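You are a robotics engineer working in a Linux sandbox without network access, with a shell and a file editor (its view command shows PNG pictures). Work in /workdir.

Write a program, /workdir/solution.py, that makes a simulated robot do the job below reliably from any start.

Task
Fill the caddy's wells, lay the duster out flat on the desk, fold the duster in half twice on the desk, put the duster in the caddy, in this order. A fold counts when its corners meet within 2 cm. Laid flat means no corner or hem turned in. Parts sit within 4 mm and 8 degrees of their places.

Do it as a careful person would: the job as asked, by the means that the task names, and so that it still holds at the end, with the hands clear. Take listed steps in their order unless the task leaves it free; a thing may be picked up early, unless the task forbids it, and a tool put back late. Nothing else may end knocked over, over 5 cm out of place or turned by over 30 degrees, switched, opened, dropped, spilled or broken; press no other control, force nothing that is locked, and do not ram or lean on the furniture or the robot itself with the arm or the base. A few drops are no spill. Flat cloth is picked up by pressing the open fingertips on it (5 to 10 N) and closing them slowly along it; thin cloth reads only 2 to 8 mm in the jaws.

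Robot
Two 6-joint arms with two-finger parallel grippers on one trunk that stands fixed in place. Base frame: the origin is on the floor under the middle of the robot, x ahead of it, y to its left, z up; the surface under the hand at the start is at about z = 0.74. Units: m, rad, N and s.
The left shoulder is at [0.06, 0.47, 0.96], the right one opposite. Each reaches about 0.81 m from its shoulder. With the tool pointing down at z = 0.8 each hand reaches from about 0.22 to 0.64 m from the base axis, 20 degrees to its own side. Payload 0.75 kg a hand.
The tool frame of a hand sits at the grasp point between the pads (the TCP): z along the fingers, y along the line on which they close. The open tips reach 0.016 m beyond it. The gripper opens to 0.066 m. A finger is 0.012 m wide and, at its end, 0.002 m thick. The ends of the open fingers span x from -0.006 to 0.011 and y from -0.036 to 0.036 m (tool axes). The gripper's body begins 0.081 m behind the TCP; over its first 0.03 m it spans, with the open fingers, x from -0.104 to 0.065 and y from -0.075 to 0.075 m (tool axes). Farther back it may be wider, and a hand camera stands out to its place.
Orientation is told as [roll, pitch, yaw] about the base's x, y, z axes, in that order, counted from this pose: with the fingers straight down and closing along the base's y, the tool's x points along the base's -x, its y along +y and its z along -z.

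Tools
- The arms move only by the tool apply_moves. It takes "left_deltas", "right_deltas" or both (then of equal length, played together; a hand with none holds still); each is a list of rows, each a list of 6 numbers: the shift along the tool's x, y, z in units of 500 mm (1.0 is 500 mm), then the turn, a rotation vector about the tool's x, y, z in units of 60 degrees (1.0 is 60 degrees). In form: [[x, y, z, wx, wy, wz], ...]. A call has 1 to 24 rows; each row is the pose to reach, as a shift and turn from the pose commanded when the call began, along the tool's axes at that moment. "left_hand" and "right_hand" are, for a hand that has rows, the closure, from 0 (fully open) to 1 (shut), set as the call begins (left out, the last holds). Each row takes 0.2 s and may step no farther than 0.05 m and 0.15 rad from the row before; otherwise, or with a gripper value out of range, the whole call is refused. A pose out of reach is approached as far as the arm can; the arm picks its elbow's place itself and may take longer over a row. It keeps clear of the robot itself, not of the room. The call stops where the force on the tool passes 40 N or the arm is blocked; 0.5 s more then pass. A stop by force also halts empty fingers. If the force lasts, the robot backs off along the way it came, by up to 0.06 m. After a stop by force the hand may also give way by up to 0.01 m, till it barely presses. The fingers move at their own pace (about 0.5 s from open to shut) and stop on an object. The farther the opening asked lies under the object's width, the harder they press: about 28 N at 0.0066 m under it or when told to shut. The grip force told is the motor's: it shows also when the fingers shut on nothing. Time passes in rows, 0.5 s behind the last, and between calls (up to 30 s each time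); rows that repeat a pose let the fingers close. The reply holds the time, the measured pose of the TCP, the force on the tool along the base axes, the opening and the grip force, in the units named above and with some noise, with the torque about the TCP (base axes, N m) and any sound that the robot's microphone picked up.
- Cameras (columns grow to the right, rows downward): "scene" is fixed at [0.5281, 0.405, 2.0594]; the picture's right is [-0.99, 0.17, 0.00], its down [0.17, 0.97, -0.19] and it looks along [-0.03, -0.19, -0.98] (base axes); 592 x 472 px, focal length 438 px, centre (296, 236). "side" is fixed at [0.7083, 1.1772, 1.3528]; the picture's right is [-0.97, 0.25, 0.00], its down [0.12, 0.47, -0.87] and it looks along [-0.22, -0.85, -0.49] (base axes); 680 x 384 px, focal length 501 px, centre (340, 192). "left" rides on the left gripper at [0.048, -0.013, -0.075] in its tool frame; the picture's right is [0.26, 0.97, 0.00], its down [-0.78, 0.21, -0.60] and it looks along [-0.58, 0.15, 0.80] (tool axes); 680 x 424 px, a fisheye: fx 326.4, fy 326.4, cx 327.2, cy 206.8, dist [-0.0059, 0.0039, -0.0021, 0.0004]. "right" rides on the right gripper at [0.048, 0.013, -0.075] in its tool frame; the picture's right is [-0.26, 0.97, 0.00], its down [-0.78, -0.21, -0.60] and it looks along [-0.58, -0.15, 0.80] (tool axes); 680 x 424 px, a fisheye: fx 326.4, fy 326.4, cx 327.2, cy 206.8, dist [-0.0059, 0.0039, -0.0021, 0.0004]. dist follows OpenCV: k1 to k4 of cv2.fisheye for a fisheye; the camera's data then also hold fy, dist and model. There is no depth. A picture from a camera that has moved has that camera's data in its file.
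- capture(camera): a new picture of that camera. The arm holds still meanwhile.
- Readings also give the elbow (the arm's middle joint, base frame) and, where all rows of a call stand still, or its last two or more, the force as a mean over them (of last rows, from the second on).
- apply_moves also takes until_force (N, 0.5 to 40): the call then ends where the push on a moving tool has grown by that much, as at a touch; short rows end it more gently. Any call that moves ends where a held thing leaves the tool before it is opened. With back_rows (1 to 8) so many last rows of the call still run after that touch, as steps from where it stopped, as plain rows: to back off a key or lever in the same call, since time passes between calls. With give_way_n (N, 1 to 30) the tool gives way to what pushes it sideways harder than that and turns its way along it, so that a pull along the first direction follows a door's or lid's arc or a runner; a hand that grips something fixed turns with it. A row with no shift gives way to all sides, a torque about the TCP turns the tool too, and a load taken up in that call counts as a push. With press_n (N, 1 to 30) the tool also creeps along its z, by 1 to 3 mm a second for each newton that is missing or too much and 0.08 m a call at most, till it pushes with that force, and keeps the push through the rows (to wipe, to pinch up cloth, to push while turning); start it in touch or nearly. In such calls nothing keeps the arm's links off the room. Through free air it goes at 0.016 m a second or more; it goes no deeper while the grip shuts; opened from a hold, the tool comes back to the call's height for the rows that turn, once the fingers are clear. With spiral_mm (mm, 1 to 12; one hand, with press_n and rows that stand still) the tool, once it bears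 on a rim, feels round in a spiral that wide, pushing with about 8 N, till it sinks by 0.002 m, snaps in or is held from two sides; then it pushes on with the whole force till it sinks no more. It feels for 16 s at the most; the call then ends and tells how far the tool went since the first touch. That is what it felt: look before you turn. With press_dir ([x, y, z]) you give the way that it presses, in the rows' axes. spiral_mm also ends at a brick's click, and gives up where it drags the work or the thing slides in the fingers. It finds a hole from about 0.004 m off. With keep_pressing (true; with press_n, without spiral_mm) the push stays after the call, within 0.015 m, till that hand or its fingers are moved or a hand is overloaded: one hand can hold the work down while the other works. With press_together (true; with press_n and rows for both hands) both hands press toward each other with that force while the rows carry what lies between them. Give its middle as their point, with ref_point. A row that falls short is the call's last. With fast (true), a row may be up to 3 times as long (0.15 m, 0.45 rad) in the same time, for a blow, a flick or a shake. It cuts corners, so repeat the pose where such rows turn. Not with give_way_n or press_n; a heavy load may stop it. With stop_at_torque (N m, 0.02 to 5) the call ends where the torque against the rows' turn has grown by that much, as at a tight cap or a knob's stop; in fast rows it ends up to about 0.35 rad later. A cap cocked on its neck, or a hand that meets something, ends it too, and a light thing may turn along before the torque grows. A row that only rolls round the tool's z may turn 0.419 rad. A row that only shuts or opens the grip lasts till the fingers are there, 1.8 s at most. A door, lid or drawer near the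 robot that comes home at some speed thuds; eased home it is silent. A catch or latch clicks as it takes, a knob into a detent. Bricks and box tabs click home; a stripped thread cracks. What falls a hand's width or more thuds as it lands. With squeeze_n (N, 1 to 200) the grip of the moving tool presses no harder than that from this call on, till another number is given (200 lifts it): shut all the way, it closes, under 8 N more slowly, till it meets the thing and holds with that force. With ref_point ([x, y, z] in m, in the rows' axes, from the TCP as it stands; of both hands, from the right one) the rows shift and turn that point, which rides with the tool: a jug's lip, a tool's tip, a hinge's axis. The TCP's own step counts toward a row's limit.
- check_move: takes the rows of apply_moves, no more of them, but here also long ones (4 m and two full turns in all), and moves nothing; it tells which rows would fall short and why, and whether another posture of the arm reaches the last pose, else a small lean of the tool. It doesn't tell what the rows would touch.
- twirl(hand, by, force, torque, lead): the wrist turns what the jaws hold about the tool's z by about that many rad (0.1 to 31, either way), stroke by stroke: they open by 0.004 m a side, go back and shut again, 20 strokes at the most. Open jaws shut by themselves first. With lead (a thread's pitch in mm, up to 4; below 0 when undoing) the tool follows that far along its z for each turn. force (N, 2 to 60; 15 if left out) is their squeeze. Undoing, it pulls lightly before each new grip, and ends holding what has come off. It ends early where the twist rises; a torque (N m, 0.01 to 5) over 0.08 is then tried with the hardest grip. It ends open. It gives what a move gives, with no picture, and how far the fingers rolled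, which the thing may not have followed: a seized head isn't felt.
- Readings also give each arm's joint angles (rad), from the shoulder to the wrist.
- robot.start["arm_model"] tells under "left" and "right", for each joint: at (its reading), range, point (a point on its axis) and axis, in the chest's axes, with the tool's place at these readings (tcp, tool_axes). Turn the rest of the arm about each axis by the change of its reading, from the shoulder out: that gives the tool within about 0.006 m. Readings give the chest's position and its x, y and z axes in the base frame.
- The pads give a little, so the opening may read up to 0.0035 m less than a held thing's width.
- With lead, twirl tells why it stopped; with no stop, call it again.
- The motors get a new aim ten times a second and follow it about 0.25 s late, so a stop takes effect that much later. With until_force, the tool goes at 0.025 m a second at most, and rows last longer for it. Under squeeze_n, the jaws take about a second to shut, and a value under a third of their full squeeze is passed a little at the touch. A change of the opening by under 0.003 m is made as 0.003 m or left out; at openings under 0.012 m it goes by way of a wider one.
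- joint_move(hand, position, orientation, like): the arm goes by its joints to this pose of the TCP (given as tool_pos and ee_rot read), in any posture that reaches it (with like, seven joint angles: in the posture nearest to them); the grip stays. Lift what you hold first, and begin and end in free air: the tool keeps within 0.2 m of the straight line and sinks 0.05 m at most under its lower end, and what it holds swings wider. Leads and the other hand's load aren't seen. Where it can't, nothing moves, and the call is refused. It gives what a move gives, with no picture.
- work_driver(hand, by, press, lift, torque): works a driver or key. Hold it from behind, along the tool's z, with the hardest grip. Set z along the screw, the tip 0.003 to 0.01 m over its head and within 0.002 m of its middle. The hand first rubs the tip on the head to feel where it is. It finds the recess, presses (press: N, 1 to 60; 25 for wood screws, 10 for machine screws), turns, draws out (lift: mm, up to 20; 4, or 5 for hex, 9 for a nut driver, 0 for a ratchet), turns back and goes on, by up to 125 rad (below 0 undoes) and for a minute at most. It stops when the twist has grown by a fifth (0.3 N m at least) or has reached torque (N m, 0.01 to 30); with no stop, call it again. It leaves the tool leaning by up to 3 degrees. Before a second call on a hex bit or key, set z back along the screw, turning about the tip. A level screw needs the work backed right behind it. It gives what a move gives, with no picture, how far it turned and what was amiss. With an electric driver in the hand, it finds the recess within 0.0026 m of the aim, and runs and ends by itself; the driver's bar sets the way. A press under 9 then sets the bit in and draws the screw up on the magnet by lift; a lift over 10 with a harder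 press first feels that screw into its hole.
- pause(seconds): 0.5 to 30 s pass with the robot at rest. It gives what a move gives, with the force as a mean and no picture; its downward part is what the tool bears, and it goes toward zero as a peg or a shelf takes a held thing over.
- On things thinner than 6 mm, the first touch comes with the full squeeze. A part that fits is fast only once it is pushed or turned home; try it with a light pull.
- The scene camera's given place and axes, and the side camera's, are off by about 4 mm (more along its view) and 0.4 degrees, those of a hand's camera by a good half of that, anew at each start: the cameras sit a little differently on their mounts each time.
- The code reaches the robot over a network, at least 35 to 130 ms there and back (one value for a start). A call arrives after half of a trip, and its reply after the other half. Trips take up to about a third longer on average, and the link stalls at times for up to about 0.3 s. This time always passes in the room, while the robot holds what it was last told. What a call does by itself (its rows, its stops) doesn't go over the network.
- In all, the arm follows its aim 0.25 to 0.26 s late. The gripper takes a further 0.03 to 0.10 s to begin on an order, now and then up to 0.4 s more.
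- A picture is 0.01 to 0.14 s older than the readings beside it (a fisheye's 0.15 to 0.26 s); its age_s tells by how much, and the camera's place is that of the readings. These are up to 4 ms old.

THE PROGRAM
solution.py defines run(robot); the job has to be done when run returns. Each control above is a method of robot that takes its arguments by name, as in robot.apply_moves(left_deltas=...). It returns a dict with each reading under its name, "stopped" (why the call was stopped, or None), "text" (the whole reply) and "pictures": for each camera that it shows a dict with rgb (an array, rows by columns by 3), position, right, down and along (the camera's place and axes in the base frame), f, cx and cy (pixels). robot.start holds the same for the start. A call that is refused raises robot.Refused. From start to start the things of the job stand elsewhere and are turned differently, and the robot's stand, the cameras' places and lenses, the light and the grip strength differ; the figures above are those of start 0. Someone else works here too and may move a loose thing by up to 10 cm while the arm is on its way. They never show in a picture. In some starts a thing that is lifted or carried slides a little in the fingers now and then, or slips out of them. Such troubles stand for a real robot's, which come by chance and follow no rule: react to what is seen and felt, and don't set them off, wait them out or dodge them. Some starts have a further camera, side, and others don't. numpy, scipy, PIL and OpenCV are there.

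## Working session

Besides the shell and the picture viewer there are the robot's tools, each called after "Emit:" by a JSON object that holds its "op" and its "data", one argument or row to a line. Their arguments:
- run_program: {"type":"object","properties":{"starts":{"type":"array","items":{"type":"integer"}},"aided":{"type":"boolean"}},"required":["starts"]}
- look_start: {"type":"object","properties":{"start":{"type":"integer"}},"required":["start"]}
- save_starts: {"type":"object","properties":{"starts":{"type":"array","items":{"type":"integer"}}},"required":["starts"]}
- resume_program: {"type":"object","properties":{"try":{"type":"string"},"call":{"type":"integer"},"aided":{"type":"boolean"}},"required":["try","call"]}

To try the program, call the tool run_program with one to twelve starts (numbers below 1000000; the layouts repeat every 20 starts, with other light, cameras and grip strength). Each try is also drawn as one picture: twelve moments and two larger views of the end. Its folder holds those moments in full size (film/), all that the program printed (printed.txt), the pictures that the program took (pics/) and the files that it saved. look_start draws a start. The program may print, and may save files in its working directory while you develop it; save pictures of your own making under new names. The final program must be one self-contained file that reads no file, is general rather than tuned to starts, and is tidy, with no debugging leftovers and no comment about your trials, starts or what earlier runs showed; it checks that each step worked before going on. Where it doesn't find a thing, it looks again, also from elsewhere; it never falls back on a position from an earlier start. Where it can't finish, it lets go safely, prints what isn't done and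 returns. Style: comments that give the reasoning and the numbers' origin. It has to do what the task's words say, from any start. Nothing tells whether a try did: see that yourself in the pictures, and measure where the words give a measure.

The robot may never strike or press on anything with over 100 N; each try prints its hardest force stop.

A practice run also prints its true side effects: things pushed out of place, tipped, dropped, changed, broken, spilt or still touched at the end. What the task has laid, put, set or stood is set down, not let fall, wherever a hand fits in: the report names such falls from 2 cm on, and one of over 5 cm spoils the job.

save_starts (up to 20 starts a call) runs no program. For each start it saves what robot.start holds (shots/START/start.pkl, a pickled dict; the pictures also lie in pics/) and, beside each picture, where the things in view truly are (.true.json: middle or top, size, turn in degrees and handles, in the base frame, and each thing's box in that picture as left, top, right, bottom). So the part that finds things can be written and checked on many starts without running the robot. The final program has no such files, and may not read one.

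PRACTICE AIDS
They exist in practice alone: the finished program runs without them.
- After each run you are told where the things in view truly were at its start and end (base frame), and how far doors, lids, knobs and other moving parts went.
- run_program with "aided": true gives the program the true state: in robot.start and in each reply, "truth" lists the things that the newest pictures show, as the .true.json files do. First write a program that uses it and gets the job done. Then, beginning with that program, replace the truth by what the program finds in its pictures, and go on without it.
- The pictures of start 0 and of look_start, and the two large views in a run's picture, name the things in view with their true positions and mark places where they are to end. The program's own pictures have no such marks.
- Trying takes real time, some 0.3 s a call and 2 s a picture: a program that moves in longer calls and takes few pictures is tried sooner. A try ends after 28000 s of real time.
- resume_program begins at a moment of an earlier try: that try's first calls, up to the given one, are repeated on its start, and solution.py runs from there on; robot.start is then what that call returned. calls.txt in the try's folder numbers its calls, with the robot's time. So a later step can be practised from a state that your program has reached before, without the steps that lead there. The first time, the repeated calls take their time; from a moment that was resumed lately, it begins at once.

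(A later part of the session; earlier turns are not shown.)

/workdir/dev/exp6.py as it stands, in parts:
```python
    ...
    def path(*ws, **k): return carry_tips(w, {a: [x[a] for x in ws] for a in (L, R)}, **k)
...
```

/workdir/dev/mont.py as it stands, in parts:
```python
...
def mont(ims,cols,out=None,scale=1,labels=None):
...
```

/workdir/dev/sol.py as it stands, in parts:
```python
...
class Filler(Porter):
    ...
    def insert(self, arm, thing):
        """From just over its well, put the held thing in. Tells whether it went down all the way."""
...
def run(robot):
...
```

```bash
cd /workdir && cat src/75_duster.py src/45_outline.py src/90_job.py src/50_worker.py
```

```text
# ---------------------------------------------------------------------------------------------
# Spreading the duster
# ---------------------------------------------------------------------------------------------
def sides_of(corners):
    return norm(np.roll(corners, -1, 0) - corners)


class Spreader(Pincher):
    def __init__(self, robot):
        super().__init__(robot)
        self.pulled = []                    # the tips that were pulled, so as to try others next
        self.areas = []                     # what the duster covered before each move
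        self.turn_over = False              # whether the next lay is to turn it over
        self.smoothed = False               # whether the last move was a plain lay toward the robot

    @property
    def near_x(self):
        """The flat duster's near hem, with room before it for a finger on the desk, and for a hand."""
        return max(self.survey.desk[0] - DESK_SIZE[0] / 2 + 0.035, 0.315)

    def see_duster(self, layers=1):
        for _ in range(3):
            self.cloth = Outline(self.overview(), DESK_Z + layers * LAYER)
            if self.cloth.found:
                return
        raise Trouble("the duster isn't to be seen")

    def rectangle_seen(self, most_short=0.02):
        """The duster's corners, from near right on anticlockwise, if its outline has four clean ones."""
        corners, short = self.cloth.quadrangle()
        if corners is None or short.max() > most_short:
            return None
        return np.roll(corners, -np.argmin(corners.sum(1)), 0)

    def lies_flat(self, slack):
        """A flat duster shows its whole area and sides to within 1.5 % and 9 mm, and blur takes
        11 mm off its corners. A hem or a corner that is turned in takes off more."""
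        corners = self.rectangle_seen(0.012)
        return (corners is not None and self.cloth.area > (0.985 - 0.004 * slack) * DUSTER_SIDE ** 2
                and np.abs(sides_of(corners) - DUSTER_SIDE).max() < 0.009 + 0.0017 * slack)

    def slide(self, goal, layers):
        """Draw the duster's middle to a goal with a fingertip. Cloth clings to cloth more than to
        the desk, so all layers come along. A pull in line with the middle doesn't turn it."""
        by, points = goal - self.cloth.middle, self.cloth.points
        spot = points[np.argmax(unit(points - self.cloth.middle) @ by)] - 0.035 * unit(by)
        for arm in sorted(self.body.arms, key=lambda arm: norm(spot + by / 2 - arm.shoulder[:2])):
            yaw, low = heading(spot - arm.shoulder[:2]), layers * LAYER - 0.006
            keys = [[*spot, 0.06, yaw], [*spot, low, yaw], [*(spot + by), low, yaw], [*(spot + by), 0.06, yaw]]
            ways = self.cloth_ways({arm: keys}, {arm: hand_at(np.r_[keys[0], 0, 0])}, 0.01)
            if ways and clearance(hand_points(0), ways[arm], self.obstacles()) > 0.008:
                self.body.grip({arm: 0})
                self.travel(arm, ways[arm][0])
                self.body.follow(ways)
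                return True
        return False

    def hems(self):
        """(doubt, tip, next tip) for the stretches of the outline that may be a hem from corner to corner."""
        found = []
        for a, b in itertools.permutations(self.cloth.tips, 2):
            outward, inward = self.cloth.bulge(a, b)
            length = norm(b.xy - a.xy)
            if 0.22 < length < DUSTER_SIDE + 0.02 and outward < 0.035:
                found.append((a.flaw + b.flaw + max(0.3 - length, 0) / 0.05 + (outward + inward) / 0.025, a, b))
        return found

    def plan_lift(self, most_doubt):
        """(Pinches at the two ends of a hem, the hem's length between them, whether it is on the
        duster's far side), or None."""
        best = (np.inf, None)
        for doubt, *tips in self.hems():
            right, left = sorted(tips, key=lambda tip: tip.xy[1])
            if doubt < most_doubt and left.xy[1] - right.xy[1] > 0.1:
                across = left_of(unit(tips[1].xy - tips[0].xy))
                plans = [self.plan_corner(arm, tip, other.xy - tip.xy, across)
                         for arm, tip, other in ((self.right, right, left), (self.left, left, right))]
                cost = doubt + 0.5 * (plans[0][0] + plans[1][0])
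                if cost < best[0]:
                    # The blurred tips lie about 3 mm inside the true corners.
                    held = [pinch.inner for _, pinch in plans]
                    insets = (held[0] - right.xy - held[1] + left.xy) @ unit(left.xy - right.xy)
                    best = cost, ([pinch for _, pinch in plans], DUSTER_SIDE - insets - 0.006, across[0] < 0)
        return best[1]

    def lift_and_lay(self, pinches, span, is_far):
        """Hang the duster up by a hem, and draw it out as it comes down on the desk.

        A hem that was turned in keeps a curl. If the curl is toward the desk it rolls under again,
        so when a lay has failed the next one turns the duster over. If the hands hold such a hem
        (it reads as two layers) they lay it at the far side, and the other one comes in reach.
        """
        if not self.take(*pinches):
            return
        arms = self.body.arms
        doubled = max(arm.width for arm in arms) > 0.0046
        outward = doubled or is_far != self.turn_over
        turned = outward != is_far
        self.turn_over = self.smoothed = not (outward or turned)

        def keys(*marks):
            return {arm: [[x, self.flat_y + arm.side * span / 2, height, -arm.side * np.pi / 2] for x, height in marks]
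                    for arm in arms}

        # When turned over, the pinched flap rolls in unless the cloth is taut and is wiped outward.
        way, start = (1, 0.25) if outward else (-1, 0.66)
        end = 0.585 if outward else 0.32 if turned else self.near_x + 2 * INSET
        lift = keys((0.46, 0.3), (start + 0.08 * way, 0.34), (start, 0.32))
        for arm in arms:
            lift[arm].insert(0, key_of(arm.pose)[:4] + [0, 0, 0.08, 0])
        if self.lead(lift, 0.035, rest=3) and self.lead(keys(
                (start + 0.06 * way, 0.265), (start + 0.21 * way, 0.12), (end - 0.04 * way, 0.035), (end, 0.01)), 0.03):
            self.let_go(arms, (0.028 * way, 0), 0.005) if turned else self.let_go(arms, (0.015 * way, 0))
        else:
            self.give_up(arms)

    def pull_corner(self, height):
        """Pull a tip away from the heap, which draws a hem straight. Lifted high by its top layer
        alone, the duster falls out of its folds. The best place to pull it to is where the right
        hand can take it."""
        goals = np.array([[self.near_x + 0.07, self.flat_y - 0.15], [0.42, 0.5], [0.62, 0.3]])
        options, high = [], height > 0.1
        for tip, (k, goal) in itertools.product(self.cloth.tips, enumerate(goals)):
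            pull = min((goal - tip.xy) @ unit(tip.xy - self.cloth.middle), 0.25)
            again = sum(norm(tip.xy - before) < 0.03 for before in self.pulled)
            if pull > 0.03 or high:
                options.append((0.6 * tip.flaw - 8 * pull + (k > 0) + 0.7 * again, tip, goal))
        for _, tip, goal in sorted(options, key=lambda option: option[0]):
            ridges = [(0, Pinch.ridge(tip.xy + 0.045 * tip.inward, across, [tip.xy + 0.008 * tip.inward]))
                      for across in (tip.inward, left_of(tip.inward))]
            _, pinch = min((self.plan_pinch(arm, ridges) if high else self.plan_corner(arm, tip)
                            for arm in self.body.arms if norm(goal - arm.shoulder[:2]) < 0.68),
                           key=lambda plan: plan[0])
            if pinch:
                self.pulled.append(tip.xy)
                if self.take(pinch):
                    x, y, _, yaw = key_of(pinch.arm.pose)[:4]
                    start = goal + 0.28 * unit([0.47, self.flat_y + 0.05] - goal) if high else np.array([x, y])
                    end = yaw + wrap(heading(start - goal) - heading(tip.inward))
                    if self.lead({pinch.arm: [[x, y, 0.035, yaw], [*start, height, yaw],
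                                              [*goal, 0.03, end], [*goal, 0.008, end]]}):
                        self.let_go([pinch.arm], 0.015 * unit(goal - start))
                    else:
                        self.give_up([pinch.arm])
                return
        raise Trouble("no hand can take hold of the duster")

    def shake_out(self):
        self.areas.clear()
        self.smoothed = self.turn_over = False
        self.pull_corner(0.4)

    def spread_more(self):
        """Make one move toward a flat duster."""
        share, short = self.cloth.area / DUSTER_SIDE ** 2, self.near_x - self.cloth.points[:, 0].min()
        self.smoothed = False
        if share > 0.78 and short > 0.012 and self.slide(self.cloth.middle + [short, 0], 1):
            return
        self.areas.append(share)
        if len(self.areas) > 2 and share < min(self.areas[-3] + 0.04, 0.7):
            return self.shake_out()
        plan = self.plan_lift(4.2 + 0.4 * len(self.pulled))
        if plan:
            self.lift_and_lay(*plan)
        else:
            self.pull_corner(0.035)

    def spread(self):
        """Lay the duster out flat. Only a plain lay toward the robot leaves no slack in it, which
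        would spoil the folds. The more often it has come close, the less is asked of it."""
        near_misses = 0
        for _ in range(25):
            self.see_duster()
            if self.make_room():
                continue
            if self.lies_flat(min(near_misses, 4)) and (self.smoothed or near_misses > 3):
                return
            near_misses += self.lies_flat(7)
            self.spread_more()
        raise Trouble("the duster won't lie flat")
# ---------------------------------------------------------------------------------------------
# The duster's outline
# ---------------------------------------------------------------------------------------------
DUSTER_SIDE = 0.313                         # measured on the cloth lying flat
LAYER = 0.0045                              # how much each layer adds to a pile of it


def left_of(direction):
    return np.array([-direction[1], direction[0]])


def cloth_map(shot, plan, z):
    """Seen from above: 1 on cloth, -1 beside it, 0 where the picture doesn't tell.

    From above, nothing else has patches as yellow as 0.45, though the cloth's ridges may be as
    pale as 0.33; a pixel that is half desk has about 0.24. A hand's flat view pales it to 0.26.
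    """
    if shot.arm:
        cloth = np.clip((shot.yellow - 0.19) / 0.07, -1, 1)
    else:
        core = cv2.dilate((shot.yellow > 0.45).astype(np.uint8), disc(4))
        cloth = np.clip((shot.yellow * core - 0.24) / 0.1, -1, 1)
    return plan.view(shot, np.where(shot.hidden, 0, cloth).astype(np.float32), z)


class Tip:
    """A place where the outline juts out, as it does at a corner of the cloth."""

    def __init__(self, outline, index):
        self.index, self.xy = index, outline.points[index]
        near, far = (outline.points[(index + np.array([k, -k])) % len(outline.points)] - self.xy
                     for k in (12, 26))     # the outline has a point every 2 mm
        self.inward = unit(unit(near).sum(0))
        self.angle, wide = (np.arccos(unit(arms[0]) @ unit(arms[1])) for arms in (near, far))
        around = outline.inside & (norm(outline.plan.xy - self.xy) < 0.05)
        shade = outline.light[around]
        # A free corner is square, near its tip and farther in, and no pleat shades it.
        self.flaw = (abs(self.angle - np.pi / 2) + abs(wide - np.pi / 2)
                     + (3 * shade.std() / shade.mean() if len(shade) > 20 else 1))


class Outline:
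    """The duster as the scene camera shows it."""

    def __init__(self, shot, z=DESK_Z + LAYER):
        self.shot, self.z = shot, z
        self.plan = Plan((0.1, -0.75), (1.0, 0.95), 0.002)
        mask = (cloth_map(shot, self.plan, z) > 0).astype(np.uint8)
        mask = cv2.morphologyEx(mask, cv2.MORPH_CLOSE, disc(3))     # over gleams on its ridges
        patches = blobs(mask, 0.005 / self.plan.cell ** 2)
        self.found = bool(patches)
        if not patches:
            return
        mask = patches[0].astype(np.uint8)
        border = max(cv2.findContours(mask, cv2.RETR_EXTERNAL, cv2.CHAIN_APPROX_NONE)[0], key=len)
        self.inside = cv2.erode(mask, disc(3)) > 0
        self.light = self.plan.view(shot, shot.light, z)
        self.middle, self.area = self.plan.xy[mask > 0].mean(0), mask.sum() * self.plan.cell ** 2
        points = self.plan.place(border[:, 0])
        points = sum(np.roll(points, k, 0) for k in (-1, 0, 1)) / 3
        if cv2.contourArea(points.astype(np.float32), True) < 0:
            points = points[::-1]           # anticlockwise: the cloth lies to the left
        points = np.vstack([points, points[:1]])
        way = np.r_[0, np.cumsum(norm(np.diff(points, axis=0)))]
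        self.points = np.c_[tuple(np.interp(np.arange(0, way[-1], 0.002), way, c) for c in points.T)]
        back, ahead = (unit(np.roll(self.points, k, 0) - self.points) for k in (10, -10))
        bend = np.pi - np.arctan2(ahead[:, 0] * back[:, 1] - ahead[:, 1] * back[:, 0],
                                  (ahead * back).sum(1)) % (2 * np.pi)
        most = np.max([np.roll(bend, k) for k in range(-10, 11)], axis=0)
        peaks = np.flatnonzero((bend == most) & (bend > 0.8))
        self.tips = [Tip(self, k) for k in peaks[np.diff(peaks, prepend=-99) > 10]]

    def bulge(self, a, b):
        """How far the outline from one tip on to another swerves outward and inward."""
        count = (b.index - a.index) % len(self.points)
        across = (np.roll(self.points, -a.index, 0)[:count + 1] - a.xy) @ left_of(unit(b.xy - a.xy))
        return -across.min(), across.max()

    def quadrangle(self):
        """The corners (anticlockwise) of four lines fitted to the outline, and for each how far
        the cloth falls short of it."""
        corners = cv2.boxPoints(cv2.minAreaRect(self.points.astype(np.float32)))
        corners = corners[np.argsort([heading(corner - self.middle) for corner in corners])]
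        for _ in range(2):
            lines = []
            for a, b in zip(corners, np.roll(corners, -1, 0)):
                along = (self.points - a) @ (b - a) / norm(b - a) ** 2
                across = (self.points - a) @ left_of(unit(b - a))
                side = self.points[(np.abs(along - 0.5) < 0.4) & (np.abs(across) < 0.035)]
                if len(side) < 15:
                    return None, None
                fit = cv2.fitLine(side.astype(np.float32), cv2.DIST_HUBER, 0.002, 0.01, 0.01).ravel()
                lines.append(np.r_[left_of(fit), left_of(fit) @ fit[2:]])
            corners = np.array([np.linalg.lstsq(pair[:, :2], pair[:, 2], rcond=None)[0]
                                for pair in np.stack([np.roll(lines, 1, 0), lines], 1)])
        return corners, norm(self.points[:, None] - corners).min(0)

    def shift_seen(self, shot, desk, place, guess=(0, 0), reach=0.02):
        """How far from here a hand's picture shows the piece of outline around a place, or None
        if it shows nothing like it within reach of the guess."""
        cells, spare = 35, int(reach / 0.001)
        here, there = (Plan(middle - half * 0.001, middle + (half + 0.5) * 0.001, 0.001)
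                       for middle, half in ((place, cells), (place + guess, cells + spare)))
        pattern = cloth_map(self.shot, here, self.z) * disc(cells)
        seen = cloth_map(shot, there, self.z) * (desk_margin(desk, there.xy) > 0)   # wood is yellow too
        told = cv2.matchTemplate(np.abs(seen), np.abs(pattern), cv2.TM_CCORR)
        match = cv2.matchTemplate(seen, pattern, cv2.TM_CCORR) / np.maximum(told, 0.25 * pattern.size)
        shifts = there.xy[cells:-cells, cells:-cells] - place
        # Along a straight hem all shifts fit alike; the one nearest to the guess is taken.
        best = np.unravel_index((match - 0.024 * (norm(shifts - guess) / reach) ** 2).argmax(), match.shape)
        return shifts[best] if match[best] > 0.72 else None


# ---------------------------------------------------------------------------------------------
# The job
# ---------------------------------------------------------------------------------------------
class Job(Filler, Folder):
    def put_caddy_back(self):
        self.overview()
        now, home = self.survey.caddy, self.home.copy()
        home[2] = now[2] + wrap(home[2] - now[2])
        if not self.slide_caddy(home, 0.015):
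            raise Trouble("the caddy doesn't follow the hand")

    def let_go_safely(self):
        """Set down what a hand still holds."""
        self.give_up(self.body.arms)


def run(robot):
    job = Job(robot)
    steps = [("finding the desk and the caddy", job.calibrate), ("filling the wells", job.fill_wells),
             ("spreading, folding and stowing the duster", job.do_duster)]
    try:
        while steps:
            steps[0][1]()
            steps.pop(0)
    except (Trouble, robot.Refused) as trouble:
        print(f"Not done: {'; '.join(name for name, _ in steps)} ({trouble}).")
    try:
        job.put_caddy_back()
    except (Trouble, robot.Refused) as trouble:
        print(f"Not done: putting the caddy back ({trouble}).")
    job.park(job.left, job.right)
# ---------------------------------------------------------------------------------------------
# Getting about and looking
# ---------------------------------------------------------------------------------------------
CLEAR_Z = 0.93                              # empty fingers pass over the tallest thing (0.86) here


class Worker:
    def __init__(self, robot):
        self.body = Body(robot)
        self.survey = Survey(self.body)
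        self.left, self.right = self.body.arms
        self.things = the_things()
        self.cloth = None                   # the duster's outline, as last seen
        self.home = None                    # where the caddy was found

    def well(self, thing):
        """The pose that a thing has in its well."""
        return on_desk(self.survey.caddy) @ pose([*WELLS[thing.name][0], CADDY_FLOOR])

    def others(self, but=None):
        """The things whose places are known; those in wells go with the caddy."""
        for thing in self.things:
            if thing.in_well and thing is not but:
                thing.pose = self.well(thing)
        return [thing for thing in self.things if thing is not but and thing.pose is not None]

    def obstacles(self, but=None):
        return self.others(but) + [STAND, Solid(on_desk(self.survey.caddy), CADDY_SIZE)]

    def rise(self, arm, z=CLEAR_Z):
        target = arm.over(arm.pose, z)
        if arm.pose[2, 3] < z - 0.015 and target is not None:
            self.body.go({arm: target}, step=0.04)

    def travel(self, arm, target):
        """Take an empty hand to a pose, over everything on the desk."""
        over = arm.over(target, CLEAR_Z)
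        self.rise(arm)
        self.body.swing(arm, target if over is None else over)
        self.body.go({arm: target}, rest=1)

    def park(self, *arms):
        """Fold the arms over the stand, where they hide nothing from the scene camera."""
        for arm in arms:
            home = pose([0.13, 0.23 * arm.side, 1.08], tool_axes(-2.2 * arm.side))
            if gap(arm.pose, home)[0] > 0.05:
                self.rise(arm, 1.0)
                self.body.swing(arm, home)

    def gaze(self, arm, eye, target, yaw):
        """The tool pose that has its camera at eye and shows target just above the fingers."""
        axes = tool_axes(yaw)
        free_view = axes @ unit(np.array([-0.3, 0.08 * arm.side, 0.95]))
        sight = unit(np.asarray(target) - eye)
        axes = turn(unit(np.cross(free_view, sight)) * np.arccos(free_view @ sight)) @ axes
        return pose(eye - axes @ self.survey.mounts[arm][:3, 3], axes)

    def look(self, arm, target, back, height, yaw, reach=12, with_caddy=False):
        """Take a picture of a point with a hand's camera, from so far back toward the shoulder
        (more, if the arm needs it) and so high over it. Yaw counts from the arm's own heading."""
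        out = heading(np.asarray(target) - arm.shoulder)
        for more in np.arange(0, 0.7, 0.02):
            eye = target + np.r_[-(back + more) * toward(out), height]
            view = self.gaze(arm, eye, target, out + yaw)
            if arm.reaches(view):
                break
        self.travel(arm, view)
        shot = self.survey.shoot(arm)
        shot.hide(self.others())
        shot.fitted = self.survey.fit(shot, reach, with_caddy)
        return shot

    def see_caddy(self, arm, doubt):
        """Take a hand's picture and fit the caddy to it, which may be off by about doubt."""
        shot = self.survey.shoot(arm)
        shot.hide(self.others())
        self.survey.loosen(doubt)
        shot.fitted = any(self.survey.fit(shot, reach) for reach in (12, 30))
        return shot

    def overview(self):
        """With the arms out of the way, see where the caddy and the duster are now."""
        self.park(self.left, self.right)
        shot = self.survey.shoot()
        shot.hide([thing for thing in self.others() if thing.in_well])
        self.survey.loosen(0.003)
        if not self.survey.fit(shot, 6):
            self.find_caddy()
        shot.hide([])
        self.cloth = Outline(shot)
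        return shot

    def find_caddy(self):
        """Find the caddy anew, with nothing taken for granted about its place."""
        self.park(self.left, self.right)
        for _ in range(3):
            if self.survey.find_caddy(self.survey.shoot()):
                return
        raise Trouble("the caddy isn't to be seen")

    def calibrate(self):
        """Show the caddy and the desk's edges to each hand from postures that differ in all joints."""
        self.park(self.left, self.right)
        self.survey.find_desk(self.survey.shoot())
        self.find_caddy()
        views = {self.right: ((0.12, 0.36, 0.0), (0.05, 0.3, 1.0), (0.28, 0.27, -0.2), (0.05, 0.3, -1.0)),
                 self.left: ((0.25, 0.38, 0.0), (0.3, 0.27, -0.5), (0.2, 0.3, 0.7))}
        for arm, looks in views.items():
            fitted = 0
            for back, height, yaw in looks:
                middle = np.r_[self.survey.caddy[:2], DESK_Z + CADDY_SIZE[2]]
                fitted += self.look(arm, middle, back, height, yaw, 20 if fitted else 45, True).fitted
            if fitted < 2:
                raise Trouble(f"the {arm.name} hand's camera doesn't make out the caddy")
            if arm is self.left:            # its own part of the desk, too
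                corner = carry(on_desk(self.survey.desk), DESK_CORNERS[3] + [0.15, -0.15, 0])
                self.look(arm, np.maximum(corner, [0.4, 0.45, 0]), 0.0, 0.36, 1.4, 20)
            self.park(arm)
        self.home = self.survey.caddy
```

```bash
cd /workdir && cat dev/exp16.py dev/whole.py dev/logger.py dev/build.py; ls runs | tail -5; ls runs/029 runs/029/* | head -40
```

```text
import hashlib
def variant_of(table, salt=0):
    return table[int(hashlib.md5(np.asarray(LOG.start['pictures']['scene']['rgb']).tobytes() + bytes([salt])).hexdigest(), 16) % len(table)]
class X(Job):
    dive = 0
    def make_room(self): return False
    def snap(self):
        for c in ('side', 'scene'):
            if c in LOG.start['pictures']: LOG.capture(camera=c)
    def rel(self):
        k = K()[self.I]; return mm(*(k - k.mean(0)))
    def v1(self, depth, inset, lean, s, low=.012):
        c = self.rectangle_seen(); k = K(); n = [norm(k[:, :2] - x).argmin() for x in c]; self.I = [n[1], n[0], n[3], n[2]]
        marks = c + 0.01 * unit(c.mean(0) - c); ps = []; across = left_of(unit(c[0] - c[3]))
        for arm, j in ((self.right, 0), (self.left, 3)):
            inward = -left_of(across) * arm.side
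            ps.append(self.plan_pinch(arm, [(0, Pinch.at_edge(c[j] + inset * inward, across, depth, 1, marks[j]))], inward)[1])
        if not all(ps) or not self.take(*ps): return False
        arms, way = self.body.arms, np.array([-1., 0]); st = {a: key_of(a.pose) for a in arms}; span = norm(st[self.left][:2] - st[self.right][:2]) - .002
        X0 = .335; end = X0 + depth - .003
        def keys(*m, sh={}):
            return {a: [[*(np.array([x, self.flat_y + a.side * span / 2]) + sh.get(a, 0)), h, -a.side * np.pi / 2, *leaning(way, r * lean)] for x, h, r in m] for a in arms}
        lift = keys((.42, .2, 0), (.4, .3, 0), (.33, .335, 0), (.27, .33, 0))
        for a in arms: lift[a].insert(0, st[a] + [.02, 0, .06, 0, 0, 0])
        if not (self.lead(lift, .035, rest=3) and self.lead(keys((.33, .27, 0), (.47, .17, 0), (.53, .15, 0), (.48, .135, 0), (end + .07, .09, .6)), .025, rest=2)):
            self.give_up(arms); return False
        sh = {}
        for a, j in ((self.right, 0), (self.left, 3)):
            nominal = np.array([X0, self.flat_y + a.side * (span / 2 + inset + .001)]); guess = nominal - c[j]
            seen = self.look_closely(a, [marks[j]], guess, .045); sh[a] = (0 if seen is None else seen - guess) + np.array([0, -s])
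        self.snap(); self.note('sh', mm(*sh.values()), 'true', mm(K()[self.I[0]] - [X0, self.flat_y - span / 2 - inset, DESK_Z], K()[self.I[3]] - [X0, self.flat_y + span / 2 + inset, DESK_Z]))
        self.lead(keys((end + .025, .05, 1), (end, .022, 1), (end, low, 1), sh=sh), .015); self.snap(); k = K()[self.I]; self.note('held', mm(k[1] - k[0], k[2] - k[3]))
        self.slip_out(arms, way, lean); return True
    def plan2(self, corners, depth):
        arm, way, edge = self.left, unit(corners[1] - corners[2]), (corners[2] + corners[3]) / 2
        marks = corners + 0.01 * unit(corners.mean(0) - corners)
        end = edge + way * (((corners[0] + corners[1]) / 2 - edge) @ way - depth + .0025)
        _, pinch = self.plan_pinch(arm, [(0, Pinch.at_edge(edge, way, depth, 2, marks[2]))], left_of(way))
        keys = np.array([[*(pinch.middle + gone * way), height, pinch.yaw, 0, 0] for gone, height in ((0.008, 0.039), (0.05, 0.099), (0.125, 0.124))]
            + [[*(end - to_go * way), height, pinch.yaw, *leaning(way, lean)] for to_go, height, lean in ((0.07, 0.099, 0.42), (0.025, 0.059, 0.7), (0, 0.031, 0.7), (0, 0.019, 0.7))])
        return pinch, keys, marks[1]
    def mock(self, kind):
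        c = self.rectangle_seen(.03); m = c.mean(0); j = int(norm(c - K()[:, :2].mean(0)).argmin())
        if 'closed' in kind: j = (j + 2) % 4
        inward = unit(unit(c[(j + 1) % 4] - c[j]) + unit(c[j - 1] - c[j])); mark = [c[j] + .01 * inward]
        if 'straddle' in kind:
            d = .034 if 'deep' in kind else .025
            way = Pinch(c[j] + d * inward, left_of(inward), .066, 0, mark); hold = way.middle; lean = 0
        else: way = Pinch.at_edge(c[j] + .005 * inward, inward, .045, 4, mark[0]); hold = way.inner; lean = .35
        _, p = min((self.plan_pinch(a, [(0, way)]) for a in self.body.arms), key=lambda q: q[0]); arm = p.arm
        self.dive = 0 if 'straddle' in kind else .012
        ok = self.take(p); self.dive = 0
        if not ok: return False
        LOG.capture(camera=arm.name); self.snap(); self.note('pinched', self.rel())
        s0 = key_of(arm.pose); yaw = s0[3]; w = -inward; end = np.array([.43, .05]) + hold - m; keep = s0[4:] * (lean == 0)
        keys = [[*(end - w * g), h, yaw, *(leaning(w, r * lean) + keep * r)] for g, h, r in ((0.17, 0.25, 0), (0.165, 0.2, 0), (0.1, 0.13, 0.3), (0.025, 0.055, 1), (0, 0.02 if lean else .006, 1))]
        over = s0[:2] + .05 * inward
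        if not self.lead({arm: [[*s0[:2], .03, *s0[3:]], [*over, .12, yaw], [*over, .26, yaw], keys[0]]}, .03, rest=3): self.give_up([arm]); return False
        self.snap(); self.note('hang', self.rel()); self.lead({arm: keys[1:]}, .015)
        if lean: self.slip_out([arm], w, lean)
        else: self.let_go([arm])
        return True
    def fold_again(self, *a):
        self.dive = variant_of([0, .006], 7); self.note('dive', self.dive); r = super().fold_again(*a); self.dive = 0; return r
def run(robot):
    w = X(robot); w.calibrate(); g = w.body.grip
    def grip(op, rows=1, **o):
        if w.dive and o.get('squeeze_n') == 60:
            d, w.dive = w.dive, 0
            return w.body.play({a: [a.solve(shifted(a.aim, -UP * d * k)) for k in (.1, .35, .6, .85, 1, 1)] for a in op}, op, **o)
        return g(op, rows, **o)
    w.body.grip = grip
    try:
        for _ in range(14):
            w.see_duster()
            if w.lies_flat(4) and w.cloth.points[:, 0].min() > w.near_x - .015: break
            w.spread_more()
        w.tell('FLAT %.2f' % LOG.T['duster']['lies_open'])
        v = variant_of([.022, .028], 1), variant_of([.018, .04], 2), .6, .007
        ok = w.v1(*v); w.see_duster(2); w.note(v[:2])
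        if not ok or not w.lies_folded(2): return
        for _ in range(2):
            if w.fold_again(*w.plan2(w.rectangle_seen(.03), .022)): break
            w.see_duster(2)
        w.see_duster(4)
        if not w.lies_folded(4): return
        kinds = list(variant_of(list(itertools.permutations(['straddle', 'straddle deep', 'straddle closed', 'scoop closed', 'scoop'])), 3))
        for kind in kinds:
            w.note(kind); w.mock(kind); w.see_duster(4); w.lies_folded(4)
            if w.rectangle_seen(.03) is None or norm(K()[:, :2] - K()[:, :2].mean(0)).max() > .035: break
    finally:
        if w.notes: w.tell('END')
def mm(*vs): return ' '.join('(%s)' % ','.join('%d' % round(x * 1000) for x in v) for v in vs)
def K(): return np.array(LOG.T['duster']['own_corners'])
def cad(T=None): t = (T or LOG.T)['caddy']; return np.array([*t['centre'][:2], np.radians(t['yaw'])])
def dd(v): return '(%d,%d,%d)' % (v[0] * 1000, v[1] * 1000, np.degrees(wrap(v[2])))
class Job(Job):
    notes = []; cams = (); I = [0, 1, 2, 3]
    def note(self, *a): self.notes.append(' '.join(map(str, a)))
    def tell(self, *a): say(*a, *self.notes); self.notes.clear()
    def calibrate(self): super().calibrate()
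    def see_held(self, *a):
        r = super().see_held(*a); self.looks = getattr(self, 'looks', 0) + 1
        if r is None: self.note('unseen')
        return r
    def move_thing(self, thing, plan, to_well):
        self.looks = 0; super().move_thing(thing, plan, to_well); t = LOG.T[thing.name]
        self.note('%s%s%d/%d' % (thing.name[:3], '' if to_well else '>desk', np.degrees(np.arccos(-plan[1][2, 2])), self.looks) + ('' if thing.in_well or not to_well else ' NOT@%d ' % len(LOG.log) + mm(carry(inverse(on_desk(cad())), t['centre']) - [*WELLS[thing.name][0], .005 + thing.size[2] / 2]) + ' tilt %d' % t['tilt']))
    def hunt(self, thing): self.note('HUNT', thing.name[:3]); return super().hunt(thing)
    def slide_caddy(self, goal, *a):
        self.note('[caddy' + dd(goal - self.survey.caddy)); ok = super().slide_caddy(goal, *a); self.note(dd(goal - self.survey.caddy) + ']'); return ok
    def stroke(self, goal): self.note('s'); super().stroke(goal)
    def fill_wells(self):
        try: super().fill_wells()
        finally: self.tell('FILL')
    def take(self, *ps):
        ok = super().take(*ps); self.note(('' if ok else 'MISS@%d ' % len(LOG.log)) + '/'.join('%.0f' % (p.arm.width * 1000) for p in ps)); return ok
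    def look_closely(self, *a):
        r = super().look_closely(*a)
        if r is None: self.note('blind@%d' % len(LOG.log))
        return r
    def give_up(self, arms): self.note('GIVEUP@%d' % len(LOG.log), [round(a.width * 1000, 1) for a in arms]); super().give_up(arms)
    def pull_corner(self, h): self.note('drag' if h < .1 else 'TOSS'); super().pull_corner(h)
    def slide(self, goal, n): self.note('slide' + mm(goal - self.cloth.middle)); return super().slide(goal, n)
    def lift_and_lay(self, *a): self.note('far' if a[2] else 'near'); super().lift_and_lay(*a); self.note('I' if self.smoothed else 'O')
    def spread_more(self): self.note('|%.2f' % LOG.T['duster']['lies_open'] + ('a%.3f' % (self.cloth.area / DUSTER_SIDE ** 2) if LOG.T['duster']['lies_open'] > .97 else '')); super().spread_more()
    def spread(self):
        try: super().spread(); self.note('|%.2f a%.3f' % (LOG.T['duster']['lies_open'], self.cloth.area / DUSTER_SIDE ** 2), self.sides())
        finally: self.tell('FLAT')
    def sides(self):
        c = self.rectangle_seen(.03); return None if c is None else mm(sides_of(c))
    def fold_once(self):
        k = K(); n = [norm(k[:, :2] - x).argmin() for x in self.rectangle_seen()]; self.I = [n[0], n[1], n[2], n[3]]   # L1 L2 L3 L4
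        return super().fold_once()
    def pairs(self):
        k = K()[self.I, :2]; return mm([norm(k[a] - k[b]) for a, b in ((0, 1), (1, 2), (2, 3), (3, 0), (0, 2), (1, 3))]) + ' ' + mm(*(k - k.mean(0)))
    def lies_folded(self, layers):
        ok = super().lies_folded(layers); k = K()[self.I]
        if 'side' in LOG.start['pictures']: LOG.capture(camera='side')
        self.tell('F%d' % (layers // 2), 'ok' if ok else 'BAD', mm((k[1] - k[0])[:2], (k[2] - k[3])[:2]) if layers == 2 else self.pairs(), self.sides()); return ok
    def stow(self, pinch, keys, way, lean):
        self.note('way %d lean %.1f' % (np.degrees(wrap(heading(way) - self.survey.caddy[2])), lean)); ok = super().stow(pinch, keys, way, lean)
        self.see_duster(5); self.tell('STOW', self.lies_in_tray(), self.pairs(), self.sides(), 'top %d' % (LOG.T['duster']['top_z'] * 1000 - 740)); return ok
    def put_caddy_back(self):
        try: super().put_caddy_back()
        finally: self.overview(); self.tell('END', dd(cad() - cad(LOG.start_truth)), self.pairs()[:22])
import pickle, time, traceback
np.set_printoptions(precision=3, suppress=True, linewidth=200)
class Logged:
    def __init__(s, r):
        s.r = r; s.start = dict(r.start)
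        if 'left_tool_pos' not in s.start: s.start = dict(r.pause(seconds=0.5))
        if 'left' not in s.start.get('pictures', {}):
            caps = [r.capture(camera=c) for c in ('left', 'right', 'scene')]
            s.start['pictures'] = {k: v for c in caps for k, v in c['pictures'].items()}; s.start['pictures']['side'] = None
            s.start['truth'] = [t for c in caps for t in c.get('truth', [])]
        r = type('R', (), dict(start=s.start, Refused=r.Refused)); s.Refused = r.Refused; s.log = [('start', None, r.start)]; s.T = {}; s.t = 0
        s.see(r.start); s.start_truth = dict(s.T)
    def see(s, o):
        s.t = o.get('t', s.t)
        for t in o.get('truth', []): s.T[t['name'] + ('_top' if 'top' in t else '')] = t
    def __getattr__(s, n):
        def f(**k):
            try: o = getattr(s.r, n)(**k)
            except s.r.Refused as e:
                s.log.append((n, k, {'refused': str(e)})); print('  [call %d refused: %s]' % (len(s.log) - 1, e)); raise
            s.log.append((n, k, o)); s.see(o)
            if o.get('stopped') and 'held thing' not in o['stopped']: print('  [call %d stopped: %s]' % (len(s.log) - 1, o['stopped'][8:70]))
            return o
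        return f
def logged(fn):
    def run(robot):
        global LOG
        LOG = Logged(robot); t0 = time.time()
        try: fn(LOG)
        except Exception: print(''.join(traceback.format_exc().splitlines(True)[-1:]), [(f.name, f.lineno) for f in traceback.extract_tb(__import__('sys').exc_info()[2])][1:])
        finally:
            pickle.dump(LOG.log, open('log.pkl', 'wb')); pass
    return run
def say(*a): print('%3d %5.0fs' % (len(LOG.log) - 1, LOG.t), *a)
import sys,glob
src=''.join(open(f).read() for f in sorted(glob.glob('/workdir/src/*.py')))
open('/workdir/dev/sol.py','w').write(src.rstrip()+'\n')
if len(sys.argv)>1:
    src+='\n'+open('/workdir/dev/logger.py').read()+''.join('\n'+open(f).read() for f in sys.argv[1:])+'\nrun=logged(run)\n'
open('/workdir/solution.py','w').write(src.rstrip()+'\n')
compile(src,'solution.py','exec')
029_start269
029_start271
029_start277
029_start280
029_start286ls: cannot access 'runs/029': No such file or directory
ls: cannot access 'runs/029/*': No such file or directory
```

```bash
cd /workdir && ls runs | grep 029; for d in runs/029_*; do echo "== $d"; grep -v "stopped" $d/printed.txt | cut -c1-420; done; cat dev/replay.py | head -30; cat dev/mont.py
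```

```text
029_start240
029_start246
029_start249
029_start251
029_start257
029_start260
029_start266
029_start269
029_start271
029_start277
029_start280
029_start286
== runs/029_start240
 73   109s FLAT 0.99 |0.28 drag 4 |0.47 far 4/3 O |0.96 slide(15,0)
 92   134s END MISS@88 28/26 (0.022, 0.04)
== runs/029_start246
 74   108s FLAT 1.00 |0.29 drag 3 |0.68 far 5/2 O |1.00a1.002 slide(19,0)
103   147s F1 ok (11,-9) (0,-19) (152,315,154,323) 3/6 sh (-27,-8) (-18,-2) true (-27,12,3) (-12,15,3) held (12,-16,14) (13,-20,5) (0.028, 0.04)
119   170s F2 ok (13,16,3,7,4,19) (-2,-1) (8,-10) (-2,3) (-3,6) (162,152,162,158) dive 0.006 4
143   206s F2 ok (8,13,8,29,21,21) (13,-7) (6,-3) (-5,3) (-12,7) (143,157,164,141) straddle 8 pinched (-1,1,-12) (4,1,-8) (0,-2,5) (-4,0,16) hang (3,7,-9) (6,5,-4) (0,-4,1) (-9,-9,12)
163   235s F2 BAD (67,10,16,43,59,25) (-21,36) (17,-19) (8,-15) (-3,-3) (172,149,158,179) scoop closed 10 pinched (11,-8,-12) (5,-3,-5) (-5,2,1) (-10,10,16) hang (-8,44,-16) (19,-16,-3) (8,-15,6) (-18,-12,12)
== runs/029_start249
 71    97s FLAT 1.00 |0.29 drag 3 |0.47 near 4/11 O |1.00a0.992 slide(28,0)
101   134s F1 BAD (8,21) (40,23) (148,318,179,327) 3/8 sh (-25,5) (-34,-22) true (-12,-23,5) (-33,-18,6) held (19,26,2) (35,22,3) (0.028, 0.04)
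== runs/029_start251
 71    98s FLAT 1.00 |0.23 drag 2 |0.64 drag 4 |0.92 slide(114,0) |1.00a1.010 slide(23,0)
 72    98s END (0.028, 0.04)
== runs/029_start257
 85   118s FLAT 1.00 |0.28 drag 6 |0.50 far 10/4 O |0.82 near 4/4 I
113   153s F1 ok (10,-5) (2,-15) (157,317,150,316) 4/4 sh (-22,-9) (-19,-3) true (-24,3,3) (-21,13,3) held (11,3,25) (4,-22,4) (0.022, 0.04)
130   176s F2 ok (10,6,11,17,15,14) (-10,2) (-2,-4) (5,-4) (7,7) (153,153,158,162) dive 0 5
151   204s F2 ok (39,12,20,16,35,24) (7,21) (-10,-14) (2,-14) (3,6) (169,151,146,167) straddle closed 7 pinched (-10,2,-15) (-1,-6,-4) (6,-5,3) (5,8,15) hang (18,26,-29) (5,4,-7) (-3,-16,8) (-20,-15,27)
173   232s F2 BAD (40,16,23,31,46,29) (-18,21) (-4,-16) (12,-14) (11,9) (178,158,148,180) scoop 7 pinched (-5,11,-16) (0,-6,7) (5,-7,9) (0,3,0) hang (-78,-38,-195) (24,10,69) (29,10,69) (23,17,58)
194   264s F2 BAD (58,18,284,274,52,302) (-66,-5) (-62,-63) (-47,-53) (176,122) None straddle deep 8 pinched (0,0,-16) (-13,-7,-7) (3,-2,-5) (9,9,27) hang (-20,-21,44) (-35,-33,48) (-22,-30,61) (78,82,-154)
== runs/029_start260
 86   126s FLAT 0.98 |0.28 drag 4 |0.49 drag 3 |0.62 near 4/4 I |0.98a0.976 slide(23,0)
107   152s END MISS@103 30/26 (0.022, 0.04)
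== runs/029_start266
142   215s FLAT 0.99 |0.29 drag 3 |0.65 drag 4 |0.90 drag 3 |0.89 slide(17,0) |0.91 slide(15,0) |0.92 near 4/4 I |0.93 slide(33,0) |0.94 slide(27,0) |0.96 near 3/5 O
172   252s F1 ok (1,4) (6,-4) (156,318,155,318) 2/2 sh (-30,-5) (-23,-4) true (-21,-2,4) (-21,0,3) held (4,3,20) (10,-6,19) (0.022, 0.018)
189   275s F2 ok (4,20,14,13,19,11) (-8,0) (-7,4) (10,-8) (5,5) (154,153,163,158) dive 0.006 4
211   304s F2 ok (27,20,38,15,44,26) (-15,13) (10,3) (20,-14) (-16,-2) (169,153,150,168) scoop closed 9 pinched (-7,0,-10) (-6,4,-2) (9,-10,0) (5,7,11) hang (-13,24,-21) (6,1,-1) (14,-20,8) (-7,-6,14)
232   335s F2 ok (28,12,34,10,36,29) (-14,9) (13,1) (17,-10) (-16,-1) (160,162,158,158) straddle deep 9 pinched (-2,0,-6) (5,8,1) (2,1,-1) (-6,-10,7) hang (8,4,-8) (1,7,8) (1,2,1) (-9,-12,0)
253   362s F2 BAD (51,29,38,50,79,12) (-20,40) (3,-6) (26,-24) (-9,-9) (159,139,148,201) straddle closed 8 pinched (-18,10,-1) (15,-1,-3) (22,-11,1) (-19,2,5) hang (-4,50,-21) (6,-6,-5) (23,-13,0) (-26,-32,25)
== runs/029_start269
 71   104s FLAT 1.00 |0.29 drag 3 |0.47 near 7/7 O |1.00a1.009 slide(21,0)
 96   146s END 3/4 GIVEUP@87 [0.0, 2.9] (0.028, 0.04)
== runs/029_start271
102   152s FLAT 1.00 |0.23 drag blind@37 MISS@37 39 |0.23 drag 3 |0.64 drag 5 |0.90 slide(107,0) |1.00a1.006 slide(31,0) |1.00a1.006 slide(31,0) |1.00a1.006 slide(31,0) |1.00a1.008 slide(27,0)
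103   152s END (0.028, 0.04)
== runs/029_start277
135   200s FLAT 1.00 |0.28 drag 5 |0.50 far 5/4 O |0.77 far 3/5 O |0.77 near 4/4 I |0.95 near 4/4 O |0.99a1.014 slide(19,0)
163   234s F1 ok (1,5) (7,7) (154,316,155,320) 2/3 sh (-30,-7) (-29,0) true (-31,-8,4) (-30,-1,4) held (3,6,20) (4,5,16) (0.022, 0.04)
182   258s F2 ok (4,18,27,16,15,12) (-4,-3) (-4,1) (10,-11) (-3,13) (154,142,163,169) dive 0 4
203   286s F2 BAD (128,20,28,122,149,9) (-27,96) (10,-27) (14,-47) (2,-22) None straddle deep 10 pinched (-1,-5,-2) (-6,2,-4) (4,-6,5) (3,9,0) hang (-34,16,-161) (12,-4,47) (12,-13,54) (12,2,60)
== runs/029_start280
 99   148s FLAT 1.00 |0.28 drag 4 |0.70 drag 4 |0.71 far 3/4 O |0.89 near 5/10 O
127   184s F1 BAD (33,-13) (1,-20) (164,315,151,328) 6/3 sh (-30,-10) (-40,-14) true (-39,1,3) (-32,0,3) held (31,-10,14) (4,-21,14) (0.022, 0.018)
== runs/029_start286
184   292s FLAT 1.00 |0.29 drag 4 |0.66 drag 3 |0.89 drag 3 |0.90 slide(23,0) |0.93 slide(17,0) |0.94 near 3/4 I |0.91 slide(14,0) |0.92 slide(15,0) |0.93 drag 3 |0.94 slide(31,0) |0.96 slide(15,0) |0.97 drag 3 |0.96 slide(23,0) |0.97 near 3/7 O
TypeError: 'NoneType' object is not iterable
 [('run', 2462), ('v1', 2395)]
import sys,pickle; sys.path.insert(0,'/workdir/dev')
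import numpy as np, sol
np.set_printoptions(precision=3, suppress=True, linewidth=200)
class Replay:
    def __init__(s,run):
        s.log=pickle.load(open(f'/workdir/runs/{run}/log.pkl','rb')); s.start=s.log[0][2]; s.i=0; s.Refused=Exception
    def __getattr__(s,n):
        def f(**k):
            s.i+=1
            while s.log[s.i][0]!=n and n=='capture': s.i+=1
            if s.log[s.i][0]!=n: s.i-=1; return next(o for m,_,o in s.log[s.i::-1] if 'left_tool_pos' in o)
            return s.log[s.i][2]
        return f
def truths(o): return {t['name']+('_top' if 'top' in t else ''):t for t in o.get('truth',[])}
def shots(run,cams=('scene',),skip=10):
    """calibrate on the first pictures, then yield (call, shot, truth, worker)"""
    r=Replay(run); w=sol.Worker(r); s=w.survey; n=0; T={}; seen={}
    for i,(name,k,o) in enumerate(r.log):
        T=dict(T,**truths(o))
        if 'left_tool_pos' in o: w.body.note(o)
        if name!='capture' or k['camera']=='side': continue
        n+=1; arm={'left':w.left,'right':w.right}.get(k['camera'])
        if n>skip and k['camera'] not in cams: continue
        shot=sol.Shot(o['pictures'][k['camera']],arm); s.reset('play',0,[.0008]*3+[.004]*3); shot.pose=s.camera(shot,s.state)
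        if n==1: s.find_desk(shot)
        elif n==2: s.find_caddy(shot)
        elif n<=skip: seen[arm]=s.fit(shot,20 if seen.get(arm) else 45,n<10) or seen.get(arm)
        else: yield i,shot,T,w
import sys,cv2,numpy as np
def mont(ims,cols,out=None,scale=1,labels=None):
    h=max(i.shape[0] for i in ims); w=max(i.shape[1] for i in ims)
    rows=(len(ims)+cols-1)//cols
    M=np.zeros((rows*h,cols*w,3),np.uint8)
    for k,i in enumerate(ims):
        i=i.copy()
        if labels: cv2.putText(i,str(labels[k]),(5,20),0,0.6,(0,0,255),2)
        r,c=divmod(k,cols); M[r*h:r*h+i.shape[0],c*w:c*w+i.shape[1]]=i
    if scale!=1: M=cv2.resize(M,None,fx=scale,fy=scale,interpolation=cv2.INTER_AREA if scale<1 else cv2.INTER_CUBIC)
    if out: cv2.imwrite(out,M)
    return M
if __name__=='__main__':
    out=sys.argv[1]; cols=int(sys.argv[2]); sc=float(sys.argv[3]); fs=sys.argv[4:]
    mont([cv2.imread(f) for f in fs],cols,out,sc,labels=[f.split('/')[-1][:-4] for f in fs])
```

```bash
cd /workdir && cat > dev/t_snap.py <<'EOF'
import sys,pickle,cv2,numpy as np
sys.path.insert(0,'/workdir/dev')
from mont import mont
def crop(run,calls,cam='side',half=70,zoom=3):
    log=pickle.load(open(f'/workdir/runs/{run}/log.pkl','rb')); out=[];lab=[]
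    for i,(n,k,o) in enumerate(log):
        if n=='capture' and k['camera']==cam and calls[0]<=i<=calls[1]:
            p=o['pictures'][cam]; rgb=np.asarray(p['rgb']); t=[t for t in o.get('truth',[]) if t['name']=='duster']
            if not t: continue
            c=np.array(t[0]['centre'])-p['position']; z=c@p['along']; u,v=p['cx']+p['f']*(c@p['right'])/z,p['cy']+p['f']*(c@p['down'])/z
            im=cv2.warpAffine(rgb[...,::-1].copy(),np.array([[zoom,0,zoom*(half-u)],[0,zoom,zoom*(half-v)]],float),(2*half*zoom,2*half*zoom),flags=cv2.INTER_CUBIC)
            for j,q in enumerate(t[0]['own_corners']):
                c=np.array(q)-p['position']; z=c@p['along']; a,b=p['cx']+p['f']*(c@p['right'])/z,p['cy']+p['f']*(c@p['down'])/z
                cv2.circle(im,(int(zoom*(half+a-u)),int(zoom*(half+b-v))),2,[(0,0,255),(0,160,0),(255,0,0),(255,0,255)][j],-1)
            out.append(im);lab.append(f'{run[-3:]}:{i}')
    return out,lab
if __name__=='__main__':
    ims=[];labs=[]
    for a in sys.argv[3:]:
        r,lo,hi=a.split(':'); o,l=crop(r,(int(lo),int(hi)),sys.argv[1]); ims+=o;labs+=l
    mont(ims,int(sys.argv[2]),'/tmp/m.png',1,labs); print(labs)
EOF
python3 - <<'EOF'
import pickle
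for s in (246,257,266,277):
    log=pickle.load(open(f'/workdir/runs/029_start{s}/log.pkl','rb')); print(s,list(log[0][2]['pictures']))
print([t for t in log[-1][2].get('truth',[]) if t['name']=='duster'])
EOF
python3 dev/t_snap.py side 4 029_start266:189:253 029_start246:119:163 029_start257:130:173
```

```text
246 ['scene', 'right', 'left', 'side']
257 ['scene', 'right', 'left', 'side']
266 ['scene', 'right', 'left', 'side']
277 ['scene', 'right', 'left', 'side']
[{'name': 'duster', 'centre': [0.436, 0.053, 0.758], 'corners': [[0.352, -0.014, 0.772], [0.488, -0.047, 0.757], [0.531, 0.095, 0.744], [0.388, 0.172, 0.745]], 'top_z': 0.791, 'own_corners': [[0.364, -0.039, 0.773], [0.352, -0.014, 0.772], [0.323, 0.104, 0.748], [0.36, -0.019, 0.758]], 'lies_open': 0.31}]
['266:189', '266:200', '266:203', '266:211', '266:220', '266:223', '266:232', '266:242', '266:245', '266:253', '246:119', '246:131', '246:134', '246:143', '246:152', '246:155', '246:163', '257:130', '257:140', '257:143', '257:151', '257:162', '257:165', '257:173']
```

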